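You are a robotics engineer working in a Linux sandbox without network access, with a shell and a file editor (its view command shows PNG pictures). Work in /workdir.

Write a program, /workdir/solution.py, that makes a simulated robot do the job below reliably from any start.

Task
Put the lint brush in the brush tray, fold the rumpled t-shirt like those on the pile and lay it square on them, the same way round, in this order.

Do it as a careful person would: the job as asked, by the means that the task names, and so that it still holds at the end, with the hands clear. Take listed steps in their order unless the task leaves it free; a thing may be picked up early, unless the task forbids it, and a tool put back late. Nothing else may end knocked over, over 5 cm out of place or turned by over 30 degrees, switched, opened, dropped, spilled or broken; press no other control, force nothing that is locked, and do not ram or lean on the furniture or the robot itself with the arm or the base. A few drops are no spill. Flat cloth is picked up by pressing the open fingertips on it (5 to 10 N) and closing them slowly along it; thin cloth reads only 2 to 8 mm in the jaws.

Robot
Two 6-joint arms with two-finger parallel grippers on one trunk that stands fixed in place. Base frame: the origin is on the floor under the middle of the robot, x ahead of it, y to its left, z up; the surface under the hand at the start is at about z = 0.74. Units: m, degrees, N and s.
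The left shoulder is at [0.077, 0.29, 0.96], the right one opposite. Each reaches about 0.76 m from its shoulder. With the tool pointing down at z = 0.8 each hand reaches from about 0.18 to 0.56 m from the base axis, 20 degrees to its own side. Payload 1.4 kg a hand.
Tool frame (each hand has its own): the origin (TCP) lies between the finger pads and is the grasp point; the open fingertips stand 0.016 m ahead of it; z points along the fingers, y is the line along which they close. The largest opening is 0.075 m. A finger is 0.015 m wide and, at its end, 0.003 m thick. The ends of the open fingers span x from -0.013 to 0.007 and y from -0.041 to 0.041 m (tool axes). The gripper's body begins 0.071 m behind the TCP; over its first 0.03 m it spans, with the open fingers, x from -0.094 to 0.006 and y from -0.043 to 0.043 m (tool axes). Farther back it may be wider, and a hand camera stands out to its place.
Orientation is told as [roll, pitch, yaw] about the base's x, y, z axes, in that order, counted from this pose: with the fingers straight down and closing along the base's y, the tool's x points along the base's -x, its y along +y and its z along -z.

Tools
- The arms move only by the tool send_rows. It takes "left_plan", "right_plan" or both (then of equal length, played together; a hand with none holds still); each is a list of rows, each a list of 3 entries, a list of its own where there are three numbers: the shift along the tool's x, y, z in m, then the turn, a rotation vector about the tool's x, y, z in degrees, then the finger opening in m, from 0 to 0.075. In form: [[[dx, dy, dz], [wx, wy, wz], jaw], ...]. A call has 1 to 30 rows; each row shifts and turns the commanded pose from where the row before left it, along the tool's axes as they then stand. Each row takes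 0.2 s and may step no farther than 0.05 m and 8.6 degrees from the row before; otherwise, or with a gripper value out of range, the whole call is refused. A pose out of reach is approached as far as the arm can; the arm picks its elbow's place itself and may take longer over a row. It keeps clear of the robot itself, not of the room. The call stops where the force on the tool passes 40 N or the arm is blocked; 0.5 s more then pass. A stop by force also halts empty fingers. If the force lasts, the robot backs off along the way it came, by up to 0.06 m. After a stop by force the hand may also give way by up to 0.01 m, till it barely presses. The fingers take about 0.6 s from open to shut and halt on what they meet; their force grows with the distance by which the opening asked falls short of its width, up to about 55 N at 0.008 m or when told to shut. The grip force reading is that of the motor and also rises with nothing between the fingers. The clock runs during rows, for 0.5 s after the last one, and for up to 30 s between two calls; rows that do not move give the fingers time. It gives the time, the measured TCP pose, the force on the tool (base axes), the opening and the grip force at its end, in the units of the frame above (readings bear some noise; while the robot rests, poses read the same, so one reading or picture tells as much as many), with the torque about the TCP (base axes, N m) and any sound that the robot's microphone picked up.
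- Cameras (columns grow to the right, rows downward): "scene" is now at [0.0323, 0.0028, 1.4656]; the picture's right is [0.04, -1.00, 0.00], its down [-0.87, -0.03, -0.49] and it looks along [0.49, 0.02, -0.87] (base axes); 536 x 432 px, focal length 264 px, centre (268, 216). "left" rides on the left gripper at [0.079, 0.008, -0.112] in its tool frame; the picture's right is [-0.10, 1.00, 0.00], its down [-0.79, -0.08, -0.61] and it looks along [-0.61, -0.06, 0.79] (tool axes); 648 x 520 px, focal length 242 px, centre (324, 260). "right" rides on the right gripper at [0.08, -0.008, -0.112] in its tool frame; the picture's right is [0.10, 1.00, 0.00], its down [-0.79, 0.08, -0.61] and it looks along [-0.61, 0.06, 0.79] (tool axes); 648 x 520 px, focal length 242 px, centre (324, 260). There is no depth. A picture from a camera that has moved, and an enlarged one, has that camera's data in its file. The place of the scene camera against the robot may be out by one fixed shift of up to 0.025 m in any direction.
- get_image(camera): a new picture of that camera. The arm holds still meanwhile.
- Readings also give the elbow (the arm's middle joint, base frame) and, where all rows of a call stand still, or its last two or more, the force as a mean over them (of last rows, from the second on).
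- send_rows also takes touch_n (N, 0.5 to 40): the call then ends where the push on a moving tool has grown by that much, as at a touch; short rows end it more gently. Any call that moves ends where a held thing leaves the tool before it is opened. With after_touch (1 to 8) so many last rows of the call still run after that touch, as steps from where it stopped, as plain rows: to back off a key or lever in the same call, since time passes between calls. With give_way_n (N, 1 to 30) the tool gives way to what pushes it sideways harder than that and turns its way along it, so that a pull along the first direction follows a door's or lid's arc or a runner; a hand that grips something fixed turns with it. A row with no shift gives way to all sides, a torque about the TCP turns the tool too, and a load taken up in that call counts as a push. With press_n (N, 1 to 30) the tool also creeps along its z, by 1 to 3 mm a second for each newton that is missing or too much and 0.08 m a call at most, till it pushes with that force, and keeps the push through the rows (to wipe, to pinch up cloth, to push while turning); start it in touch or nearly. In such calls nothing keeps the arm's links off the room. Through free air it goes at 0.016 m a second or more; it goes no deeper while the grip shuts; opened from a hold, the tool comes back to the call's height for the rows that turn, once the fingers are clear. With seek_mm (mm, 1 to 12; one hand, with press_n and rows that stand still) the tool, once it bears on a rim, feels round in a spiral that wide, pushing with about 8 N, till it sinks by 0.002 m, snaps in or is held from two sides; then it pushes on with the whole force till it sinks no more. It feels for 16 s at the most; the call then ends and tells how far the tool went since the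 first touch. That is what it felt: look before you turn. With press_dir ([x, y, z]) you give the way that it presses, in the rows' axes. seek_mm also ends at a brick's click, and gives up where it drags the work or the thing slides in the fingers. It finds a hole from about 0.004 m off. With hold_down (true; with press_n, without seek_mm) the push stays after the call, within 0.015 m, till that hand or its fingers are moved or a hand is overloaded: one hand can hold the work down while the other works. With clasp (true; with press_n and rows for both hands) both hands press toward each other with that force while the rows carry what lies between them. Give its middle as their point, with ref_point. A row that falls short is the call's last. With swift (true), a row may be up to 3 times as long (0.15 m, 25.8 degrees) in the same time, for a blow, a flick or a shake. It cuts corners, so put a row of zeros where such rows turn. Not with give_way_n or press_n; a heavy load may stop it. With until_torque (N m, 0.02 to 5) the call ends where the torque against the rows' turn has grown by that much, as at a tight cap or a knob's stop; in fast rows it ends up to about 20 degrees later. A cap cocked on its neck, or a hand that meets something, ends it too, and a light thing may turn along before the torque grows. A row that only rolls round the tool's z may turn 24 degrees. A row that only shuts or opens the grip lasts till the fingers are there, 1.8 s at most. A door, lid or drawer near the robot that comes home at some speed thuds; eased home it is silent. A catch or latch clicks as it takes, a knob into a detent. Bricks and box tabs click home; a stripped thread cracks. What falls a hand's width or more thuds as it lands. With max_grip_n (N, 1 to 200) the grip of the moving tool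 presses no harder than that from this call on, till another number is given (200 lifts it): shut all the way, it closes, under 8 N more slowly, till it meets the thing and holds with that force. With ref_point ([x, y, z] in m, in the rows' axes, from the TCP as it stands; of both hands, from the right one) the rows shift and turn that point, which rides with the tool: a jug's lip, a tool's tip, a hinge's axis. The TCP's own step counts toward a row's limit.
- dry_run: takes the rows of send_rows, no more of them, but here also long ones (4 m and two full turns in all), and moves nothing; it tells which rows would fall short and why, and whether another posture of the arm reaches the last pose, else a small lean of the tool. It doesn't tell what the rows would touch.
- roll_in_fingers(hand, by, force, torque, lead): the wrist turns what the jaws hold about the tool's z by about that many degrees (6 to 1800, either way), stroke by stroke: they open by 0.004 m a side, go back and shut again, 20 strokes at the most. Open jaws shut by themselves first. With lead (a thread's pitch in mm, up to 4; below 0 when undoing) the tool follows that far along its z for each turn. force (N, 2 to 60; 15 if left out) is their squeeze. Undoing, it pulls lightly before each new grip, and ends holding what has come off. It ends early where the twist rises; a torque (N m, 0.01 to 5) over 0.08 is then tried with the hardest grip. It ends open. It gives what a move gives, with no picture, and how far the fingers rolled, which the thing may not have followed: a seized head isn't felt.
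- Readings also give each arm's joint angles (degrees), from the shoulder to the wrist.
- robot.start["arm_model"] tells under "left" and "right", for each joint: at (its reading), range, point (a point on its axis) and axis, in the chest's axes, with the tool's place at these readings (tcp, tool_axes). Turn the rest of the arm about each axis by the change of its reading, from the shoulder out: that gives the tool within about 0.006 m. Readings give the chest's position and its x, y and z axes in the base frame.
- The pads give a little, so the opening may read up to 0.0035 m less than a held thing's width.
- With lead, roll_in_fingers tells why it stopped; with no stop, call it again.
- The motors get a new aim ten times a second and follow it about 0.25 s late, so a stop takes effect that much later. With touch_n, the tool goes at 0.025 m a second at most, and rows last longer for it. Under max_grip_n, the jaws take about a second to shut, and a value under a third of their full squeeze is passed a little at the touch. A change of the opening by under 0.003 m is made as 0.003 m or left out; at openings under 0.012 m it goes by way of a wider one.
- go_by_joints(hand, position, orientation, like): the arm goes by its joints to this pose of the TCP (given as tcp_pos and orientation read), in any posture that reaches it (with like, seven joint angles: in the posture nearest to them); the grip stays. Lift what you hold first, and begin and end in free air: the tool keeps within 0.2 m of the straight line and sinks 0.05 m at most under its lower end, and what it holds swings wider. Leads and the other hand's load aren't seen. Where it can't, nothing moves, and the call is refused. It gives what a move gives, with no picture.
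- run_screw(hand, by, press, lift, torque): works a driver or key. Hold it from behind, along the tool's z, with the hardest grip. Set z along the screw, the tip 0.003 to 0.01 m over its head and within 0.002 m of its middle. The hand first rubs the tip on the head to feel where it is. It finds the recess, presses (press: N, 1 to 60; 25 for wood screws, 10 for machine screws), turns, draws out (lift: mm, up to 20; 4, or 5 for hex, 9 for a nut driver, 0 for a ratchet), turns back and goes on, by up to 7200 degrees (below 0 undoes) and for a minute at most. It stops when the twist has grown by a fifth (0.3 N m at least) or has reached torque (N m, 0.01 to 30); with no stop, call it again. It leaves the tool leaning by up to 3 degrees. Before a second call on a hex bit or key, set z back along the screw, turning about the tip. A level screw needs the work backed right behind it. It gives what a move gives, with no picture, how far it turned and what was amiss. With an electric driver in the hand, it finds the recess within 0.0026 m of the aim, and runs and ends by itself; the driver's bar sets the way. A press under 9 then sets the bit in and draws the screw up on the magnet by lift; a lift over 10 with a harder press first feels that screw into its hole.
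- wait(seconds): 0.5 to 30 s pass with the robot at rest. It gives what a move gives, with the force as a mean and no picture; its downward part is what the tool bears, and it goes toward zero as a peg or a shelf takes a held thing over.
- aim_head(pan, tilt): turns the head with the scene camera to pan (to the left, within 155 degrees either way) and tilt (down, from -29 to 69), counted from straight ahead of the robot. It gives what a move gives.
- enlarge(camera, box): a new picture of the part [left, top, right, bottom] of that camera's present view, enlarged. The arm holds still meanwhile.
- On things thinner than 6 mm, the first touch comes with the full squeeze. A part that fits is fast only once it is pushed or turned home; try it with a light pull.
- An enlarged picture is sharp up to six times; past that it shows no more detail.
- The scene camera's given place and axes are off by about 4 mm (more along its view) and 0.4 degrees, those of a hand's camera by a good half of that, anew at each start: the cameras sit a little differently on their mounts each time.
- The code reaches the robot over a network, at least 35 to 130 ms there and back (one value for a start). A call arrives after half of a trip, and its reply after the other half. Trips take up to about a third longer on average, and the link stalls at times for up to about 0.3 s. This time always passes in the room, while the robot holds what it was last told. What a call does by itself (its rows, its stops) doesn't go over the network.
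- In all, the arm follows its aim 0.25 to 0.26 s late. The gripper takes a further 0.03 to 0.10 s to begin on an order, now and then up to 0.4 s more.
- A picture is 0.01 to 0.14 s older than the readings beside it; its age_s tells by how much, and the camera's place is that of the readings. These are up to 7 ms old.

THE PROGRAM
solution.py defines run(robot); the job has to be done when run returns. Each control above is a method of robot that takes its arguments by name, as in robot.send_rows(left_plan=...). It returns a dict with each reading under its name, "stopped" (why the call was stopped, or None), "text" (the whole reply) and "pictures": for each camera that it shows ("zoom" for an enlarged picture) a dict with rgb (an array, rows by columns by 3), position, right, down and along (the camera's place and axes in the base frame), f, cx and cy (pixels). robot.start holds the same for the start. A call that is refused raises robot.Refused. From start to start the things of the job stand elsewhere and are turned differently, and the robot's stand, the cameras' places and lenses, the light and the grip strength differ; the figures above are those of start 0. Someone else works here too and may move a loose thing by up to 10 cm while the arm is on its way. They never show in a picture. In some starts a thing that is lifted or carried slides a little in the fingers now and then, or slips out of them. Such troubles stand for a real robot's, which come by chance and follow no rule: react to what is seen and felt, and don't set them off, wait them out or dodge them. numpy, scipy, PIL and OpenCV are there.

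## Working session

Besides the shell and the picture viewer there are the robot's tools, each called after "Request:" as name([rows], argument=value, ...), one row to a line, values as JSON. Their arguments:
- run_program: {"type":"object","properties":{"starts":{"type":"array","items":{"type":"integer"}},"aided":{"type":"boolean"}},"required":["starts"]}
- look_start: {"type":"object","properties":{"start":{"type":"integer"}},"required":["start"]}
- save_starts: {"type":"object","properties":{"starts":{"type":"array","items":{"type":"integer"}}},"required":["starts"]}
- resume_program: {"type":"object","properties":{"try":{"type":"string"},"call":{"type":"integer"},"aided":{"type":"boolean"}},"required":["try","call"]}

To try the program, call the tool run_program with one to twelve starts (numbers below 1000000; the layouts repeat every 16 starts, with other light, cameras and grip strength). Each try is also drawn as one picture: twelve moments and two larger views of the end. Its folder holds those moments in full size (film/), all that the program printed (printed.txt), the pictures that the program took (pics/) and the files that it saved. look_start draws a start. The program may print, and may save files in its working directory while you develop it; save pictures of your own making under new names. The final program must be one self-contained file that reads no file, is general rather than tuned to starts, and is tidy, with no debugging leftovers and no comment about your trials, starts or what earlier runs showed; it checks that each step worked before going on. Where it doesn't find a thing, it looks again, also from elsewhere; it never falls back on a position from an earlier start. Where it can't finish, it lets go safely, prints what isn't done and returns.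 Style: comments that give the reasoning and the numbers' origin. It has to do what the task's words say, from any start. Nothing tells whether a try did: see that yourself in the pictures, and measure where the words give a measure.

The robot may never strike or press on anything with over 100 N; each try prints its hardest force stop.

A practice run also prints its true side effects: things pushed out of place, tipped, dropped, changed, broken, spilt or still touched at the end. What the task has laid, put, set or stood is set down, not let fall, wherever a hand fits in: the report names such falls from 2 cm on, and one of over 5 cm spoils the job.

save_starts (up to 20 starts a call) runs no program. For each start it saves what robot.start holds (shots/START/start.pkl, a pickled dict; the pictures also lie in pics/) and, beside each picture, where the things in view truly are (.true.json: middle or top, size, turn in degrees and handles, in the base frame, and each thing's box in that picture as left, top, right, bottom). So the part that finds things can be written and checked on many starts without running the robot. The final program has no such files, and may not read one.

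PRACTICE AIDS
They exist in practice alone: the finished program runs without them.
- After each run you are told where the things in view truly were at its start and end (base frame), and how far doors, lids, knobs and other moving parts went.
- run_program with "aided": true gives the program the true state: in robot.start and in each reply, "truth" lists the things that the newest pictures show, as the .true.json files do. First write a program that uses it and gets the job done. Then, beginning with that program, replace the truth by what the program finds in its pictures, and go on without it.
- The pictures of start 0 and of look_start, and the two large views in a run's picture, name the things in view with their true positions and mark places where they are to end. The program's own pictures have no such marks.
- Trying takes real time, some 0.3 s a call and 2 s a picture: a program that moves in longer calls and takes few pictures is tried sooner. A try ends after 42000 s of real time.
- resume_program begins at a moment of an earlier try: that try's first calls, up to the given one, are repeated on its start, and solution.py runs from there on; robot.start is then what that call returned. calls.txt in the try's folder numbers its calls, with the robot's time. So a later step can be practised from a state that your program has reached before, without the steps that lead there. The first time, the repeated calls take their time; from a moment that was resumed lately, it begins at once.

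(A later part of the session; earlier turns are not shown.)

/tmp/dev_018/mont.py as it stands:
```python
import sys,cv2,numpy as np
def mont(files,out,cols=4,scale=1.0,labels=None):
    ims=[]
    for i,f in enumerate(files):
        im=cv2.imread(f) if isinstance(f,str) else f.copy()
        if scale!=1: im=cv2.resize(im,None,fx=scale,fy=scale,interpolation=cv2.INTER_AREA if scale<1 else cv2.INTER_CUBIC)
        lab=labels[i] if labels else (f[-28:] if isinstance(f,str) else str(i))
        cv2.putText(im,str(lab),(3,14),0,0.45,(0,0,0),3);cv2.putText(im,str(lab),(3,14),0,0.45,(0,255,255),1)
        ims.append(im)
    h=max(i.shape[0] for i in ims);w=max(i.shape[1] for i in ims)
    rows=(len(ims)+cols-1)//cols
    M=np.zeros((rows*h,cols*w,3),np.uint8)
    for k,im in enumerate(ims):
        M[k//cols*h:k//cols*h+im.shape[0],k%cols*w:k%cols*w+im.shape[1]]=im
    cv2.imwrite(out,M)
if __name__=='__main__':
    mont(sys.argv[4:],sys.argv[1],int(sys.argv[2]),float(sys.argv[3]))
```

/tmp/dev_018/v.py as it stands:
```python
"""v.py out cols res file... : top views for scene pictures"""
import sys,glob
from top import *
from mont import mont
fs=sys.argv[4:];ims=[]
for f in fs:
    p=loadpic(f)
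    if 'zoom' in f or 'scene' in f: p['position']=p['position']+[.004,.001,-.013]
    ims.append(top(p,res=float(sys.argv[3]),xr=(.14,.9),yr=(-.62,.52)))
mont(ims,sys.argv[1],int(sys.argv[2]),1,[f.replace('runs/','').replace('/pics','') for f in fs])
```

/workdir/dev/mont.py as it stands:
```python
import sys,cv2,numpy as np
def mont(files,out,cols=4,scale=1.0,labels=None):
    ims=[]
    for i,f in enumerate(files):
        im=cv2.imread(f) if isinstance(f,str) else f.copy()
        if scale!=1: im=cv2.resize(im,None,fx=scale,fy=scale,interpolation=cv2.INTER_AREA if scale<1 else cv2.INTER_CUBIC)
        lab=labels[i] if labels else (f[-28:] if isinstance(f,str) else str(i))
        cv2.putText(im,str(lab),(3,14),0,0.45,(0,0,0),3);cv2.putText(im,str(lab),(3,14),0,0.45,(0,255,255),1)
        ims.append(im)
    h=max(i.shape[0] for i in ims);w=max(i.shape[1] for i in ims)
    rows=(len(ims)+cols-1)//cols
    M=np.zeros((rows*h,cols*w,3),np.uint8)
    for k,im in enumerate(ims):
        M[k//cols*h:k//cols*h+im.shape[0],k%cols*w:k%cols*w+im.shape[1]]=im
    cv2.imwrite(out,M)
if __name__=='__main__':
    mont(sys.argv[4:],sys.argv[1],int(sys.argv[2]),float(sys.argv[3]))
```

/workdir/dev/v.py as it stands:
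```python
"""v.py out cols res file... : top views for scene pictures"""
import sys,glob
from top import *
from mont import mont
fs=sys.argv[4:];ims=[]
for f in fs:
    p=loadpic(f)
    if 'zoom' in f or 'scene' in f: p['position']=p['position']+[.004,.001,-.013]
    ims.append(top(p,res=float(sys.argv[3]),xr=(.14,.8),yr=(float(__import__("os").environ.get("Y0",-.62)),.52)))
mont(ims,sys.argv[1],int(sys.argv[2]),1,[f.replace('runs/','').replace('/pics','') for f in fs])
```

Request:
run_program(starts=[0,1,2,3,4,5], aided=true)

```text
start 0: the program ran to its end; ended at 129 s after 64 calls; force stops 0; side effects: none; picture: runs/018_start0/film.png
truly, at the start (base frame, m): lint brush middle [0.439, 0.333, 0.752], turned -24.0 degrees; brush tray top [0.726, -0.392, 0.744], turned -59.0 degrees; cleanroom t-shirt middle [0.451, -0.041, 0.754], its own corners (two of the hem, then the upper outer ends) [[0.212, 0.164, 0.742], [0.201, -0.19, 0.764], [0.577, -0.237, 0.743], [0.594, 0.231, 0.747]], the middle of its top edge [0.597, -0.049, 0.77], 44% lying open; folded cleanroom t-shirt middle [0.367, -0.396, 0.769], turned -89.0 degrees; folded cleanroom t-shirt middle [0.385, -0.403, 0.749], turned -91.0 degrees
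truly, at the end (base frame, m): lint brush middle [0.735, -0.402, 0.756], turned -72.0 degrees; brush tray top [0.726, -0.392, 0.744], turned -59.0 degrees; cleanroom t-shirt middle [0.344, 0.088, 0.748], its own corners (two of the hem, then the upper outer ends) [[0.286, 0.411, 0.745], [0.447, 0.419, 0.769], [0.383, -0.106, 0.765], [0.408, -0.069, 0.746]], the middle of its top edge [0.29, -0.148, 0.753], 51% lying open; folded cleanroom t-shirt middle [0.367, -0.396, 0.769], turned -89.0 degrees; folded cleanroom t-shirt middle [0.385, -0.403, 0.749], turned -91.0 degrees; brush tray middle [0.726, -0.392, 0.752], turned -59.0 degrees
Trouble('a pose was out of reach') ['    self.must(ways)', '    ~~~~~~~~~^^^^^^', '  File "/workdir/dev/motion.py", line 77, in must']

start 1: the program ran to its end; ended at 134 s after 70 calls; force stops 0; side effects: none; picture: runs/018_start1/film.png
truly, at the start (base frame, m): lint brush middle [0.401, 0.337, 0.752], turned -8.0 degrees; brush tray top [0.686, -0.323, 0.744], turned -90.0 degrees; cleanroom t-shirt middle [0.451, -0.041, 0.754], its own corners (two of the hem, then the upper outer ends) [[0.212, 0.164, 0.742], [0.201, -0.19, 0.764], [0.577, -0.237, 0.743], [0.594, 0.231, 0.747]], the middle of its top edge [0.597, -0.049, 0.77], 44% lying open; folded cleanroom t-shirt middle [0.367, -0.396, 0.769], turned -89.0 degrees; folded cleanroom t-shirt middle [0.385, -0.403, 0.749], turned -91.0 degrees
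truly, at the end (base frame, m): lint brush middle [0.677, -0.319, 0.756], turned -91.0 degrees; brush tray top [0.686, -0.323, 0.744], turned -89.0 degrees; cleanroom t-shirt middle [0.363, 0.075, 0.752], its own corners (two of the hem, then the upper outer ends) [[0.31, 0.414, 0.755], [0.447, 0.359, 0.748], [0.393, -0.101, 0.773], [0.431, -0.09, 0.746]], the middle of its top edge [0.248, -0.15, 0.758], 49% lying open; folded cleanroom t-shirt middle [0.367, -0.396, 0.769], turned -89.0 degrees; folded cleanroom t-shirt middle [0.385, -0.403, 0.749], turned -91.0 degrees; brush tray middle [0.686, -0.323, 0.752], turned -89.0 degrees
Trouble('stopped in row 17 (left hand): the arm was blocked (arm near the other arm); the commanded pose is now the measured one') ['    self.must(ways)', '    ~~~~~~~~~^^^^^^', '  File "/workdir/dev/motion.py", line 77, in must']

start 2: the program ran to its end; ended at 132 s after 65 calls; force stops 0; side effects: none; picture: runs/018_start2/film.png
truly, at the start (base frame, m): lint brush middle [0.332, 0.304, 0.752], turned -35.0 degrees; brush tray top [0.738, -0.373, 0.744], turned -80.0 degrees; cleanroom t-shirt middle [0.451, -0.041, 0.754], its own corners (two of the hem, then the upper outer ends) [[0.212, 0.164, 0.742], [0.201, -0.19, 0.764], [0.577, -0.237, 0.743], [0.594, 0.231, 0.747]], the middle of its top edge [0.597, -0.049, 0.77], 44% lying open; folded cleanroom t-shirt middle [0.367, -0.396, 0.769], turned -89.0 degrees; folded cleanroom t-shirt middle [0.385, -0.403, 0.749], turned -91.0 degrees
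truly, at the end (base frame, m): lint brush middle [0.726, -0.392, 0.756], turned 97.0 degrees; brush tray top [0.725, -0.373, 0.744], turned -82.0 degrees; cleanroom t-shirt middle [0.369, 0.048, 0.751], its own corners (two of the hem, then the upper outer ends) [[0.338, 0.413, 0.744], [0.424, 0.319, 0.75], [0.395, -0.161, 0.756], [0.423, -0.071, 0.745]], the middle of its top edge [0.291, -0.174, 0.758], 52% lying open; folded cleanroom t-shirt middle [0.367, -0.396, 0.769], turned -89.0 degrees; folded cleanroom t-shirt middle [0.385, -0.403, 0.749], turned -91.0 degrees; brush tray middle [0.725, -0.373, 0.752], turned -82.0 degrees
Trouble('stopped in row 16 (left hand): the arm was blocked (arm near the other arm); the commanded pose is now the measured one') ['    self.must(ways)', '    ~~~~~~~~~^^^^^^', '  File "/workdir/dev/motion.py", line 77, in must']

start 3: the program ran to its end; ended at 130 s after 65 calls; force stops 0; side effects: none; picture: runs/018_start3/film.png
truly, at the start (base frame, m): lint brush middle [0.41, 0.292, 0.752], turned 5.0 degrees; cleanroom t-shirt middle [0.451, -0.041, 0.754], its own corners (two of the hem, then the upper outer ends) [[0.212, 0.164, 0.742], [0.201, -0.19, 0.764], [0.577, -0.237, 0.743], [0.594, 0.231, 0.747]], the middle of its top edge [0.597, -0.049, 0.77], 44% lying open; folded cleanroom t-shirt middle [0.367, -0.396, 0.769], turned -89.0 degrees; folded cleanroom t-shirt middle [0.385, -0.403, 0.749], turned -91.0 degrees
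truly, at the end (base frame, m): brush tray top [0.677, -0.366, 0.744], turned -88.0 degrees; cleanroom t-shirt middle [0.346, 0.097, 0.749], its own corners (two of the hem, then the upper outer ends) [[0.286, 0.425, 0.749], [0.481, 0.422, 0.749], [0.336, -0.068, 0.766], [0.43, -0.091, 0.747]], the middle of its top edge [0.282, -0.188, 0.742], 52% lying open; folded cleanroom t-shirt middle [0.367, -0.396, 0.769], turned -89.0 degrees; folded cleanroom t-shirt middle [0.385, -0.403, 0.749], turned -91.0 degrees; brush tray middle [0.677, -0.366, 0.752], turned -88.0 degrees
Trouble('a pose was out of reach') ['    self.must(ways)', '    ~~~~~~~~~^^^^^^', '  File "/workdir/dev/motion.py", line 77, in must']

start 4: the program ran to its end; ended at 121 s after 59 calls; force stops 0; side effects: none; picture: runs/018_start4/film.png
truly, at the start (base frame, m): lint brush middle [0.328, 0.245, 0.752], turned -20.0 degrees; cleanroom t-shirt middle [0.451, -0.041, 0.754], its own corners (two of the hem, then the upper outer ends) [[0.212, 0.164, 0.742], [0.201, -0.19, 0.764], [0.577, -0.237, 0.743], [0.594, 0.231, 0.747]], the middle of its top edge [0.597, -0.049, 0.77], 44% lying open; folded cleanroom t-shirt middle [0.367, -0.396, 0.769], turned -89.0 degrees; folded cleanroom t-shirt middle [0.385, -0.403, 0.749], turned -91.0 degrees
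truly, at the end (base frame, m): lint brush middle [0.722, -0.355, 0.756], turned 76.0 degrees; brush tray top [0.721, -0.345, 0.744], turned -105.0 degrees; cleanroom t-shirt middle [0.37, 0.108, 0.751], its own corners (two of the hem, then the upper outer ends) [[0.289, 0.422, 0.751], [0.501, 0.442, 0.742], [0.46, -0.092, 0.752], [0.404, -0.068, 0.745]], the middle of its top edge [0.347, -0.148, 0.748], 53% lying open; folded cleanroom t-shirt middle [0.367, -0.396, 0.769], turned -89.0 degrees; folded cleanroom t-shirt middle [0.385, -0.403, 0.749], turned -91.0 degrees; brush tray middle [0.721, -0.345, 0.752], turned -105.0 degrees
Trouble('a pose was out of reach') ['    self.must(ways)', '    ~~~~~~~~~^^^^^^', '  File "/workdir/dev/motion.py", line 77, in must']

start 5: the program ran to its end; ended at 75 s after 46 calls; force stops 0; side effects: clean tee is still touched; picture: runs/018_start5/film.png
truly, at the start (base frame, m): lint brush middle [0.399, 0.276, 0.752], turned 18.0 degrees; cleanroom t-shirt middle [0.451, -0.041, 0.754], its own corners (two of the hem, then the upper outer ends) [[0.212, 0.164, 0.742], [0.201, -0.19, 0.764], [0.577, -0.237, 0.743], [0.594, 0.231, 0.747]], the middle of its top edge [0.597, -0.049, 0.77], 44% lying open; folded cleanroom t-shirt middle [0.367, -0.396, 0.769], turned -89.0 degrees; folded cleanroom t-shirt middle [0.385, -0.403, 0.749], turned -91.0 degrees
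truly, at the end (base frame, m): lint brush middle [0.768, -0.306, 0.756], turned -76.0 degrees; brush tray top [0.746, -0.309, 0.744], turned -77.0 degrees; cleanroom t-shirt middle [0.451, -0.042, 0.753], its own corners (two of the hem, then the upper outer ends) [[0.212, 0.164, 0.742], [0.201, -0.19, 0.764], [0.577, -0.237, 0.743], [0.602, 0.229, 0.747]], the middle of its top edge [0.617, -0.055, 0.744], 46% lying open; brush tray middle [0.746, -0.309, 0.752], turned -77.0 degrees
Trouble('the fingers got no cloth') ['    take(body, plan, pile, {"right": (shoulder, 25, 0.035)}, force=5)', '    ~~~~^^^^^^^^^^^^^^^^^^^^^^^^^^^^^^^^^^^^^^^^^^^^^^^^^^^^^^^^^^^^^', '  File "/workdir/dev/cloth.py", line 32, in take']
```

```bash
cd /workdir; cat > dev/zs.py <<'E'
"""zs.py run index.. : paths of the n-th zoom pictures of every start of a run"""
import sys,glob
for d in sorted(glob.glob(f'runs/{sys.argv[1]}_start*'),key=lambda d:int(d.split('start')[-1])):
    z=sorted(glob.glob(d+'/pics/*zoom.png'))
    for i in sys.argv[2:]:
        if int(i)<len(z): print(z[int(i)])
E
sed -i 's/xr=(.14,.9),yr=(-.62,.52)/xr=(.14,.8),yr=(float(__import__("os").environ.get("Y0",-.62)),.52)/' dev/v.py; Y0=-.3 python3 dev/v.py view/a.png 4 0.002 $(python3 dev/zs.py 018 5 6); for s in 0 1 2 3 4 5; do echo == $s; grep -v "^#\|^  " runs/018_start$s/log.txt | grep -v "^span" | cut -c1-200; grep -A2 press_n runs/018_start$s/log.txt | grep -o " w [0-9.]*" | tr '\n' ' '; grep '!!\|STOP' runs/018_start$s/log.txt | cut -c1-330; done
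```

```text
== 0
== state brush after call 20
sight right [0.607 0.036] [ 0.015 -0.014] 0.115
sight left [0.219 0.059] [-0.006  0.001] 0.013
== state flat after call 49
far [0.207 0.165] 87.5 collar [np.float64(0.021), np.float64(0.143)] corner [0.582 0.424] tip [ 0.616 -0.1  ] [ 0.6   -0.118]
sight left [0.566 0.419] [ 0.006 -0.002] 0.006
sight right [ 0.6   -0.112] [-0.002 -0.008] 0.01
== state strip after call 62
strip 87.5 83.7 0.286 {'left': (array([ 0.21572905, -0.15635497]), array([0.24195855, 0.4560836 ])), 'right': (array([ 0.43470538, -0.20029059]), array([0.50618225, 0.44476138]))}
 w 0.0055  w 0.0037  w 0.002  w 0.0026 #64 send_rows {'left_plan': 19, 'right_plan': 19} t=128.7 real=1212 !!left hand out of reach, approached as far as the arm can: row 17 (row 17: the arm would meet the other arm; short by 0.004 m and 0.0 degrees)
== 1
== state brush after call 22
sight right [0.602 0.038] [ 0.002 -0.012] 0.081
sight left [0.225 0.059] [-0.009  0.001] 0.006
== state flat after call 47
far [0.214 0.123] 87.1 collar None corner [0.608 0.354] tip [ 0.598 -0.08 ] [ 0.584 -0.098]
sight left [0.592 0.349] [-0.001 -0.006] 0.024
sight right [ 0.584 -0.092] [-0.002 -0.006] 0.01
sight left [0.592 0.349] [-0.014  0.001] 0.025
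== state strip after call 68
strip 88.0 82.9 0.295 {'left': (array([ 0.22984011, -0.13413898]), array([0.25011007, 0.4465073 ])), 'right': (array([ 0.45661931, -0.14028845]), array([0.51092922, 0.2953392 ]))}
 w 0.0048  w 0.0029  w 0.0  w 0.0029  w 0.002 #16 send_rows {'right_plan': 1} t=24.6 real=19 !!right hand out of reach, approached as far as the arm can: row 1 (row 1: the arm would meet the robot's body; short by 0.005 m and 0.0 degrees)
#70 send_rows {'left_plan': 19, 'right_plan': 19} t=133.7 real=1276 STOP stopped in row 17 (left hand): the arm was blocked (arm near the other arm); the commanded pose is now the measured one
== 2
== state brush after call 21
sight right [0.605 0.03 ] [ 0.001 -0.01 ] 0.063
sight left [0.223 0.047] [-0.009 -0.007] 0.015
== state flat after call 50
far [0.216 0.061] 84.4 collar [np.float64(0.024), np.float64(0.145)] corner [0.66  0.258] tip [ 0.604 -0.156] [ 0.588 -0.172]
sight left [0.643 0.254] [0.018 0.011] 0.008
sight right [ 0.589 -0.166] [-0.005  0.008] 0.01
== state strip after call 63
strip 84.5 85.2 0.295 {'left': (array([ 0.21670019, -0.18844219]), array([0.27667775, 0.43869632])), 'right': (array([ 0.48005028, -0.09839881]), array([0.51805479, 0.35601471]))}
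 w 0.0047  w 0.0019  w 0.0036  w 0.0023 #15 send_rows {'right_plan': 1} t=24.4 real=19 !!right hand out of reach, approached as far as the arm can: row 1 (row 1: the arm would meet the robot's body; short by 0.004 m and 0.0 degrees)
#65 send_rows {'left_plan': 20, 'right_plan': 20} t=132.3 real=1205 STOP stopped in row 16 (left hand): the arm was blocked (arm near the other arm); the commanded pose is now the measured one !!left hand out of reach, approached as far as the arm can: row 16 (row 16: the arm would meet the other arm; short by 0.022 m and 2.0 de
== 3
== state brush after call 22
sight right [0.602 0.048] [ 0.04  -0.002] 0.102
sight left [0.217 0.059] [ 0.    -0.005] 0.006
== state flat after call 50
far [0.2   0.164] 88.4 collar [np.float64(0.028), np.float64(0.163)] corner [0.548 0.44 ] tip [ 0.648 -0.068] [ 0.632 -0.084]
sight left [0.532 0.434] [-0.002 -0.015] 0.011
sight right [ 0.632 -0.078] [0.018 0.006] 0.014
== state strip after call 63
strip 89.0 82.5 0.298 {'left': (array([ 0.21755208, -0.18078256]), array([0.22844137, 0.46612581])), 'right': (array([ 0.4362096 , -0.18656828]), array([0.51633791, 0.42218082]))}
 w 0.005  w 0.0037  w 0.0022  w 0.0024 #65 send_rows {'left_plan': 20, 'right_plan': 20} t=129.9 real=1108 !!left hand out of reach, approached as far as the arm can: row 17 (row 17: the arm would meet the other arm; short by 0.005 m and 1.0 degrees)
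== 4
== state brush after call 20
sight right [0.6  0.05] [ 0.026 -0.01 ] 0.121
sight left [0.221 0.053] [-0.006 -0.005] 0.007
== state flat after call 46
far [0.213 0.182] 88.0 collar [np.float64(0.029), np.float64(0.179)] corner [0.55  0.434] tip [ 0.586 -0.096] [ 0.568 -0.11 ]
sight left [0.534 0.429] [-0.002  0.004] 0.011
sight right [ 0.568 -0.104] [0.004 0.016] 0.013
== state strip after call 57
strip 88.2 83.8 0.322 {'left': (array([ 0.22472815, -0.15245409]), array([0.24426784, 0.45623236])), 'right': (array([ 0.4848139 , -0.10043818]), array([0.5348179, 0.3588478]))}
 w 0.003  w 0.0036  w 0.0033  w 0.0024 #14 send_rows {'right_plan': 1} t=21.7 real=16 !!right hand out of reach, approached as far as the arm can: row 1 (row 1: the arm would meet the robot's body; short by 0.007 m and 0.0 degrees)
#18 send_rows {'right_plan': 1, 'max_grip_n': 200} t=32.5 real=27 !!right hand out of reach, approached as far as the arm can: row 1 (row 1: the arm can't take that pose from this posture; short by 0.0 m and 3.0 degrees)
#59 send_rows {'left_plan': 19, 'right_plan': 19} t=120.8 real=1125 !!left hand out of reach, approached as far as the arm can: row 15 (row 15: the arm would meet the other arm; short by 0.011 m and 1.0 degrees)
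== 5
== state brush after call 22
sight right [0.624 0.018] [-0.012  0.01 ] 0.052
sight right [0.624 0.018] [-0.03   0.014] 0.053
sight right [0.624 0.018] [-0.024  0.008] 0.059
 w 0.0  w 0.0006  w 0.0 #16 send_rows {'right_plan': 1} t=22.9 real=18 !!right hand out of reach, approached as far as the arm can: row 1 (row 1: the arm would meet the robot's body; short by 0.006 m and 0.0 degrees)
```

View /workdir/view/a.png

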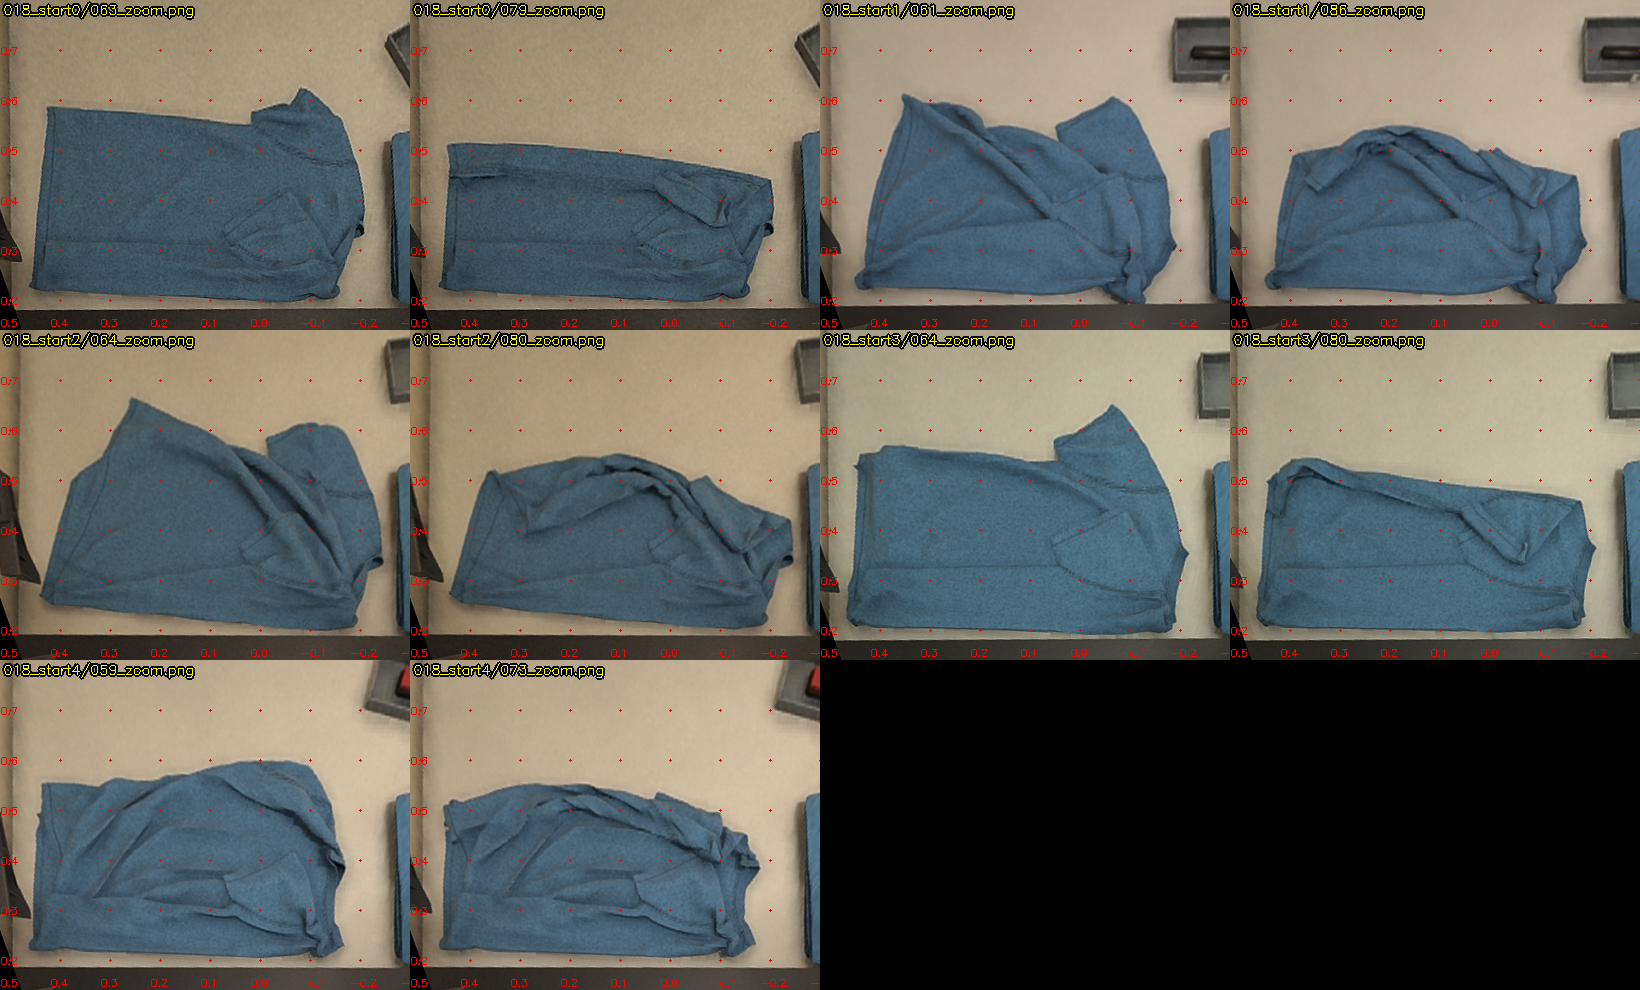

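```bash
cd /workdir; ls; ls dev dev/old runs | head -120; wc -l dev/*.py solution.py; cat solution.py
```

```text
dev
pics
runs
shots
solution.py
start0
view
dev:
__pycache__
base.py
brush.py
clear.py
cloth.py
core.py
dbg.py
fake.py
kin.py
m.py
mont.py
motion.py
old
shape.py
stage.py
t1.py
top.py
v.py
zs.py

dev/old:
brush.py
cloth.py
cloth2.py
cloth_old.py
core.py
motion.py
motion2.py
shape2.py

runs:
002_start0
003_start0
004_start0
005_start0
005_start1
005_start2
005_start3
005_start4
005_start5
005_start6
005_start7
006_start0
006_start4
006_start5
007_start0
007_start1
007_start2
007_start3
007_start4
007_start5
008_start0
008_start1
008_start2
008_start3
008_start4
008_start5
009_start0
009_start1
009_start2
009_start3
009_start4
009_start5
010_start0
010_start1
010_start2
010_start3
010_start4
010_start5
011_start2
012_start2
013_start22
013_start38
013_start54
013_start6
013_start70
013_start86
014_start2
015_start22
015_start38
015_start54
015_start6
015_start70
015_start86
016_start0
016_start1
016_start2
016_start3
016_start4
016_start5
017_start1
018_start0
018_start1
018_start2
018_start3
018_start4
018_start5
   79 dev/base.py
   49 dev/brush.py
   27 dev/clear.py
  215 dev/cloth.py
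  227 dev/core.py
   33 dev/dbg.py
   34 dev/fake.py
   46 dev/kin.py
    5 dev/m.py
   17 dev/mont.py
  160 dev/motion.py
  118 dev/shape.py
   16 dev/stage.py
   18 dev/t1.py
   23 dev/top.py
   10 dev/v.py
    6 dev/zs.py
   14 solution.py
 1097 total
import sys;sys.path.insert(0,'/workdir/dev')
from cloth import *
import dbg,traceback
def run(robot):
    n=dbg.which(robot)%6;robot=dbg.Spy(robot);b=Body(robot);b.face_table();b.park()
    try:
        stow_brush(b);dbg.state(b,'brush')
        pile=Pile(b.look());b.pile=pile
        spread(b,pile,from_tip=[.2,.2,.19,.19,.18,.21][n],inset=[.005,.012,.005,.012,.008,.008][n],line_yaw=[-20,-35][n%2]);dbg.state(b,'flat')
        fold_far(b,pile);dbg.state(b,'strip')
        fold_over(b,pile);dbg.state(b,'packet')
        stack(b,pile);dbg.state(b,'done')
    except Exception as e: print(repr(e),traceback.format_exc().split('\n')[-6:-3]);return
    b.look();b.look((.16,.62,-.6,-.2))
```

```bash
cd /workdir; cat dev/core.py
```

```text
import cv2
import numpy as np
from scipy.spatial.transform import Rotation

HANDS = ("left", "right")
TABLE = 0.74
TIP = 0.016
DOWN = np.diag([-1.0, 1.0, -1.0])
UP = np.array([0.0, 0.0, 1.0])


class Trouble(Exception):
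    pass


def unit(v):
    v = np.asarray(v, float)
    return v / np.linalg.norm(v)


def heading(deg):
    return np.array([np.cos(np.radians(deg)), np.sin(np.radians(deg))])


def bearing(v):
    return float(np.degrees(np.arctan2(v[1], v[0])))


def wrap(deg, period=360.0):
    return (deg + period / 2) % period - period / 2


def at(xy, z):
    return np.array([xy[0], xy[1], z], float)


def spin(rotvec):
    return cv2.Rodrigues(np.asarray(rotvec, float))[0]


def tilt(lean, toward):
    """The turn that swings downward fingers by so many degrees toward a bearing."""
    dx, dy = heading(toward)
    return spin(np.radians(lean) * np.array([dy, -dx, 0.0]))


def attitude(yaw, lean=0.0, toward=0.0):
    """Fingers down, turned by yaw, then leaned so that they point toward a bearing."""
    return tilt(lean, toward) @ spin(np.radians(yaw) * UP) @ DOWN


class Reach:
    """Closed-form joint angles of one arm, with its sizes taken from the robot's arm model."""

    def __init__(self, model, chest):
        point = np.array(model["point"]) + chest
        axes = np.array(model["tool_axes"]).T
        self.base = point[0, :2]
        self.shoulder = np.array([np.linalg.norm(point[1, :2] - self.base), point[1, 2]])
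        self.upper = np.linalg.norm(point[3] - point[1])
        self.fore = np.linalg.norm(point[4] - point[3])
        wrist = point[6] + axes[:, 2] * ((point[5] - point[6]) @ axes[:, 2])
        self.neck = np.linalg.norm(wrist - point[4])
        self.tool = axes.T @ (np.array(model["tcp"]) + chest - wrist)
        self.limit = np.array(model["range"])[4:]
        self.bend0 = model["at"][4] - wrap(self._slope(point[4] - point[3]) - self._slope(wrist - point[4], point[4] - point[3]))

    @staticmethod
    def _slope(v, outward=None):
        outward = unit((v if outward is None else outward)[:2])
        return bearing([v[:2] @ outward, v[2]])

    def solve(self, p, R):
        """Stretch left in the arm (m) and the three wrist angles."""
        wrist = p - R @ self.tool
        out = at(unit(wrist[:2] - self.base), 0)
        side = np.cross(UP, out)
        z = R[:, 2]
        u = unit([z @ out, z[2]])
        v = np.array([np.linalg.norm(wrist[:2] - self.base), wrist[2]]) - self.neck * u - self.shoulder
        d = np.linalg.norm(v)
        cos = (d * d + self.fore ** 2 - self.upper ** 2) / (2 * d * self.fore)
        fore = bearing(v) - np.degrees(np.arccos(np.clip(cos, -1, 1)))
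        bend = wrap(fore - bearing(u) + self.bend0)
        swing = 90 + np.degrees(np.arcsin(np.clip(z @ side, -1, 1)))
        axis5 = -u[1] * out + u[0] * UP
        roll = np.degrees(np.arctan2(axis5 @ R[:, 1], -axis5 @ R[:, 0]))
        return self.upper + self.fore - d, np.array([bend, swing, roll]), d

    def slack(self, tip, R):
        """Stretch left in the arm with the fingertips at this pose; below zero it is out of reach."""
        slack, q, d = self.solve(tip - TIP * R[:, 2], R)
        inside = d > 0.13 and np.all(q > self.limit[:, 0] + 4) and np.all(q < self.limit[:, 1] - 4)
        return slack if inside else -1.0

    def toward(self, p):
        return bearing(p[:2] - self.base)

    def leaned(self, tip, R, lean):
        return tilt(lean, self.toward(tip)) @ R

    def lean(self, tip, R):
        """Least outward lean that reaches the pose with stretch to spare, else the best one."""
        spare = np.clip(0.012 + 0.3 * (tip[2] - 0.82), 0.012, 0.045)
        best = -1.0, 0
        for lean in range(0, 121, 3):
            slack = self.slack(tip, self.leaned(tip, R, lean))
            if slack >= spare:
                return lean
            if slack > best[0] + 0.001:
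                best = slack, lean
        return best[1]


def project(pic, points):
    d = np.asarray(points, float) - pic["position"]
    depth = d @ pic["along"]
    return np.stack([pic["cx"] + pic["f"] * (d @ pic["right"]) / depth,
                     pic["cy"] + pic["f"] * (d @ pic["down"]) / depth], -1)


class Plan:
    """The scene picture redrawn as seen from straight above, for things at height z."""
    CELL = 0.002

    def __init__(self, pic, z, area):
        self.pic, self.z, self.area = pic, z, area
        x0, x1, y0, y1 = area
        self.origin = np.array([x1, y1])
        rows, cols = np.mgrid[:round((x1 - x0) / self.CELL), :round((y1 - y0) / self.CELL)]
        self.xy = self.origin - self.CELL * np.stack([rows, cols], -1)
        uv = project(pic, np.dstack([self.xy, np.full(rows.shape, z)])).astype(np.float32) - 0.5
        h, w = pic["rgb"].shape[:2]
        self.seen = (uv[..., 0] >= 0) & (uv[..., 0] <= w - 1) & (uv[..., 1] >= 0) & (uv[..., 1] <= h - 1)
        self.rgb = cv2.remap(np.ascontiguousarray(pic["rgb"]), uv[..., 0], uv[..., 1], cv2.INTER_LINEAR)
        rgb = cv2.GaussianBlur(self.rgb.astype(np.float32), (0, 0), 0.8) + 4
        grey = rgb.mean(-1)
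        table = np.median(rgb[self.seen & (grey >= np.percentile(grey[self.seen], 70))], axis=0)
        r, g, b = np.moveaxis(np.log(rgb / table), -1, 0)
        self.light = np.exp((r + g + b) / 3)
        self.blueness = b - r
        self.redness = r - (g + b) / 2
        self.blue = self.seen & (b - r > 0.28) & (b - g > 0.03)
        self.red = self.seen & (self.redness > 0.55)

    def cell(self, xy):
        return (self.origin - np.asarray(xy)[..., :2]) / self.CELL

    def lift(self, xy, z):
        """Where a point drawn at xy really is if it lies at height z."""
        eye = np.asarray(self.pic["position"])
        return eye[:2] + (np.asarray(xy) - eye[:2]) * (eye[2] - z) / (eye[2] - self.z)


def disc(radius):
    n = 2 * round(radius / Plan.CELL) + 1
    return cv2.getStructuringElement(cv2.MORPH_ELLIPSE, (n, n))


def opened(mask, radius):
    return cv2.morphologyEx(mask.astype(np.uint8), cv2.MORPH_OPEN, disc(radius)) > 0


def closed(mask, radius):
    return cv2.morphologyEx(mask.astype(np.uint8), cv2.MORPH_CLOSE, disc(radius)) > 0


def grown(mask, radius):
    return cv2.dilate(mask.astype(np.uint8), disc(radius)) > 0


def blobs(mask, least):
    n, labels, stats, _ = cv2.connectedComponentsWithStats(mask.astype(np.uint8))
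    order = np.argsort(-stats[1:, cv2.CC_STAT_AREA]) + 1
    return [labels == i for i in order if stats[i, cv2.CC_STAT_AREA] * Plan.CELL ** 2 >= least]


def filled(mask):
    contours, _ = cv2.findContours(mask.astype(np.uint8), cv2.RETR_EXTERNAL, cv2.CHAIN_APPROX_NONE)
    return cv2.drawContours(np.zeros(mask.shape, np.uint8), contours, -1, 1, -1) > 0


def box_of(points):
    """Middle, bearing of the long side, length and width of the tightest rectangle."""
    middle, (a, b), angle = cv2.minAreaRect((points * 1000).astype(np.float32))
    if a < b:
        a, b, angle = b, a, angle + 90
    return np.array(middle) / 1000, wrap(angle, 180), a / 1000, b / 1000


BRUSH_TOP = 0.025
BRUSH_LENGTH = 0.185
PAD_TO_MIDDLE = 0.044


def find_brush(plan):
    """Middle of the brush and the bearing from its handle to its head."""
    for pad in blobs(opened(plan.red, 0.004), 0.0008):
        centre, yaw, length, width = box_of(plan.xy[pad])
        if not (0.05 < length < 0.13 and width < 0.07):
            continue
        centre = plan.lift(centre, TABLE + BRUSH_TOP)
        dark = plan.seen & (plan.light < 0.42) & ~plan.blue & ~plan.red
        rel = plan.lift(plan.xy[dark], TABLE + BRUSH_TOP / 2) - centre
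        far = np.linalg.norm(rel, axis=1)
        rel = rel[(far > 0.07) & (far < 0.14) & (np.abs(rel @ heading(yaw + 90)) < 0.03)]
        if len(rel) < 80:
            continue
        sides = rel @ heading(yaw) > 0
        yaw = bearing(-np.mean(rel[sides if sides.mean() > 0.5 else ~sides], axis=0))
        return centre - PAD_TO_MIDDLE * heading(yaw), yaw
    return None


TRAY_RIM = 0.024


def find_tray(plan):
    """Middle, bearing, length and width of the shallow grey tray."""
    around = cv2.GaussianBlur(cv2.dilate(cv2.medianBlur(plan.light, 5), np.ones((71, 71), np.uint8)), (0, 0), 10)
    dull = plan.seen & (plan.light < 0.72 * around) & ~grown(plan.blue, 0.004)
    for blob in blobs(opened(filled(closed(dull, 0.004)), 0.012), 0.015):
        middle, yaw, length, width = box_of(plan.lift(plan.xy[blob], TABLE + TRAY_RIM / 2))
        full = blob.sum() * Plan.CELL ** 2 / (length * width)
        if 0.2 < length < 0.34 and 0.08 < width < 0.18 and full > 0.8 and abs(np.median(plan.redness[blob])) < 0.4:
            return middle, yaw, length, width
    return None
```

```bash
cd /workdir; cat dev/motion.py
```

```text
from core import *

OPEN = 0.075
WORK = (0.18, 0.94, -0.66, 0.49)


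class Body:
    """The robot, moved by fingertip poses in the base frame."""

    def __init__(self, robot):
        self.robot = robot
        self.now = robot.start
        self.reach = {h: Reach(robot.start["arm_model"][h], robot.start["chest position"]) for h in HANDS}
        self.aim = {h: self.pose(h) for h in HANDS}
        self.jaw = {h: min(OPEN, self.width(h)) for h in HANDS}
        self.offset = {h: np.zeros(2) for h in HANDS}

    def pose(self, hand):
        R = Rotation.from_euler("xyz", self.now[hand + "_orientation"], degrees=True).as_matrix() @ DOWN
        return np.array(self.now[hand + "_tcp_pos"]) + TIP * R[:, 2], R

    def width(self, hand):
        return self.now[hand + "_width"]

    def play(self, tracks, **options):
        count = len(next(iter(tracks.values())))
        for first in range(0, count, 30):
            plans = {}
            for hand, track in tracks.items():
                p, R = self.aim[hand]
                rows = []
                for p2, R2, jaw in track[first:first + 30]:
                    shift = R.T @ (p2 - p - TIP * (R2[:, 2] - R[:, 2]))
                    turn = Rotation.from_matrix(R.T @ R2).as_rotvec(degrees=True)
                    rows.append([shift.tolist(), turn.tolist(), float(np.clip(jaw, 0, OPEN))])
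                    p, R = p2, R2
                plans[hand + "_plan"] = rows
            self.now = self.robot.send_rows(**plans, **options)
            short = any("out of reach" in key for key in self.now)
            for hand, track in tracks.items():
                p, R, self.jaw[hand] = track[first:first + 30][-1]
                self.aim[hand] = self.pose(hand) if self.now["stopped"] or short else (p, R)
            if self.now["stopped"] or short:
                return False
        return True

    def tracks(self, ways, step):
        """Rows through each hand's waypoints (position, attitude, jaw; None keeps the value)."""
        last = {h: (*self.aim[h], self.jaw[h]) for h in ways}
        tracks = {h: [] for h in ways}
        for k in range(len(next(iter(ways.values())))):
            goal = {h: [old if new is None else new for new, old in zip(ways[h][k], last[h])] for h in ways}
            spins = {h: Rotation.from_matrix(last[h][1].T @ goal[h][1]).as_rotvec() for h in ways}
            size = step[k] if isinstance(step, list) else step
            n = max(max(np.linalg.norm(goal[h][0] - last[h][0]) / size, np.degrees(np.linalg.norm(spins[h])) / 8.4) for h in ways)
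            n = max(1, int(np.ceil(n - 1e-6)))
            for h in ways:
                p, R, jaw = last[h]
                tracks[h] += [(p + (goal[h][0] - p) * s, R @ spin(spins[h] * s), jaw + (goal[h][2] - jaw) * s)
                              for s in np.arange(1, n + 1) / n]
                last[h] = tracks[h][-1]
        return tracks

    def go(self, ways, step=0.045, rest=0, **options):
        """Move through waypoints, leaning the fingers outward wherever the reach asks for it."""
        tracks = self.tracks({h: way if isinstance(way, list) else [way] for h, way in ways.items()}, step)
        for h, track in tracks.items():
            reach = self.reach[h]
            leans = np.array([reach.lean(p, R) for p, R, _ in track])
            rows = np.arange(len(track))
            leans = (leans - 5 * np.abs(rows[:, None] - rows)).max(1)
            tracks[h] = [(p, reach.leaned(p, R, lean), jaw) for (p, R, jaw), lean in zip(track, leans)]
        return self.play({h: track + track[-1:] * rest for h, track in self.tracks(tracks, 0.047).items()}, **options)

    def must(self, ways, **how):
        if not self.go(ways, **how):
            raise Trouble(self.now["stopped"] or "a pose was out of reach")

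    def settle(self, goals, within=0.003, tries=3):
        """The soft joints stop short of the aim; shift the aim by what is missing."""
        for _ in range(tries):
            miss = {h: goal - self.pose(h)[0] for h, goal in goals.items()}
            miss = {h: m for h, m in miss.items() if np.abs(m).max() >= within}
            if not miss or not self.play({h: [(self.aim[h][0] + np.clip(0.8 * m, -0.015, 0.015), self.aim[h][1], self.jaw[h])] for h, m in miss.items()}):
                break

    def jaws(self, hands, openings, **options):
        return self.play({h: [(*self.aim[h], jaw) for jaw in openings] for h in hands}, **options)

    def park(self, hands=HANDS):
        homes = {"left": (np.array([0.2, 0.33, 1.005]), attitude(0, 15), OPEN),
                 "right": (np.array([0.18, -0.48, 0.985]), attitude(-50, 10, -50), OPEN)}
        self.go({h: [(homes[h][0] + [0.1, 0, -0.02], *homes[h][1:]), homes[h]] for h in hands})

    def face_table(self):
        self.now = self.robot.aim_head(pan=-3, tilt=57)
        self.view = self.robot.get_image(camera="scene")["pictures"]["scene"]

    def look(self, area=WORK):
        """Plan of the table from an enlarged scene picture that just covers it."""
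        corners = [(x, y, TABLE) for x in area[:2] for y in area[2:]]
        uv = project(self.view, corners)
        h, w = self.view["rgb"].shape[:2]
        box = np.r_[np.clip(uv.min(0) - 4, 0, [w, h]), np.clip(uv.max(0) + 4, 0, [w, h])]
        pic = self.robot.enlarge(camera="scene", box=[int(v) for v in box])["pictures"]["zoom"]
        return Plan(dict(pic, position=pic["position"] + np.array([0.004, 0.001, -0.013])), TABLE + 0.005, area)

    def glance(self, hand, xy, z=TABLE + 0.005, size=0.12):
        pic = self.robot.get_image(camera=hand)["pictures"][hand]
        return Plan(pic, z, (xy[0] - size, xy[0] + size, xy[1] - size, xy[1] + size))

    def level(self, hand, xy, yaw, surface=TABLE):
        """An attitude that reaches the spot with both fingertips equally low: it leans only about the closing line."""
        reach = self.reach[hand]
        if np.cos(np.radians(yaw)) > 0.5 and xy[0] < 0.275:
            return attitude(yaw, min(22, 400 * (0.275 - xy[0])), yaw + 180)
        toward = yaw if abs(wrap(yaw - reach.toward(xy))) < 90 else yaw + 180
        options = [attitude(yaw, lean, toward) for lean in range(0, 57, 2)]
        slack = [min(reach.slack(at(xy, surface + 0.05), R), 0.014) for R in options]
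        return options[int(np.argmax(slack))]

    def hover(self, grips, z=TABLE + 0.045):
        """Bring the hands over their spots, well clear of the platform that the arms stand on."""
        ways = {}
        for h, (xy, R, opening) in grips.items():
            p = self.aim[h][0]
            ways[h] = [(np.array([max(p[0], 0.3, xy[0] - 0.05), p[1], min(p[2], 0.95)]), None, opening),
                       (np.array([max(xy[0] - 0.01, 0.25), xy[1], z + 0.06]), R, None), (at(xy, z), R, None)]
        self.must(ways)

    def pinch(self, spots, surface=TABLE, force=6):
        """Press the hovering, open fingertips on the cloth and close them. Returns the hands that got nothing."""
        above = {}
        for h, xy in spots.items():
            R = self.aim[h][1]
            above[h] = at(xy - 0.025 * R[:2, 2], surface + 0.022 + abs(R[2, 1]) * self.jaw[h] / 2)
        self.play(self.tracks({h: [(above[h] + self.aim[h][0] - self.pose(h)[0], None, None)] for h in spots}, 0.03))
        self.settle(above, tries=2)
        self.play(self.tracks({h: [(self.aim[h][0] - 0.024 * UP, None, None)] for h in spots}, 0.013))
        down = unit(sum(-self.aim[h][1][2] for h in spots))
        shut = [0, 0, 0, 0, 0.3, 0.55, 0.8, 1, 1, 1]
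        self.play({h: [(self.aim[h][0] - 0.0002 * (i + 1) * UP, self.aim[h][1], 0 if s == 1 else self.jaw[h] + s / 0.8 * (0.014 - self.jaw[h]))
                       for i, s in enumerate(shut)] for h in spots}, press_n=force, press_dir=down.tolist(), max_grip_n=35)
        self.play(self.tracks({h: [(self.aim[h][0] + 0.07 * UP, None, 0)] for h in spots}, 0.035))
        for h in spots:
            p, R = self.aim[h]
            crept = R @ down
            self.aim[h] = p + crept * (self.pose(h)[0][2] + 0.003 - p[2]) / crept[2], R
        return [h for h in spots if self.width(h) < 0.001]

    def release(self, sweeps, opening=0.025):
        """Open, brush the edge that stood in the jaws flat by the given sweep, and draw back."""
        ways = {}
        for h, sweep in sweeps.items():
            p, R = self.aim[h]
            away = unit(UP - R[:, 2])
            swept = p + at(sweep, 0.002)
            ways[h] = [(p + 0.0005 * UP, R, opening), (p + 0.001 * UP, R, opening), (swept, R, opening),
                       (swept + 0.04 * away, R, opening), (swept + 0.09 * away, R, opening)]
        self.go(ways, step=[0.02, 0.02, 0.012, 0.02, 0.045])
```

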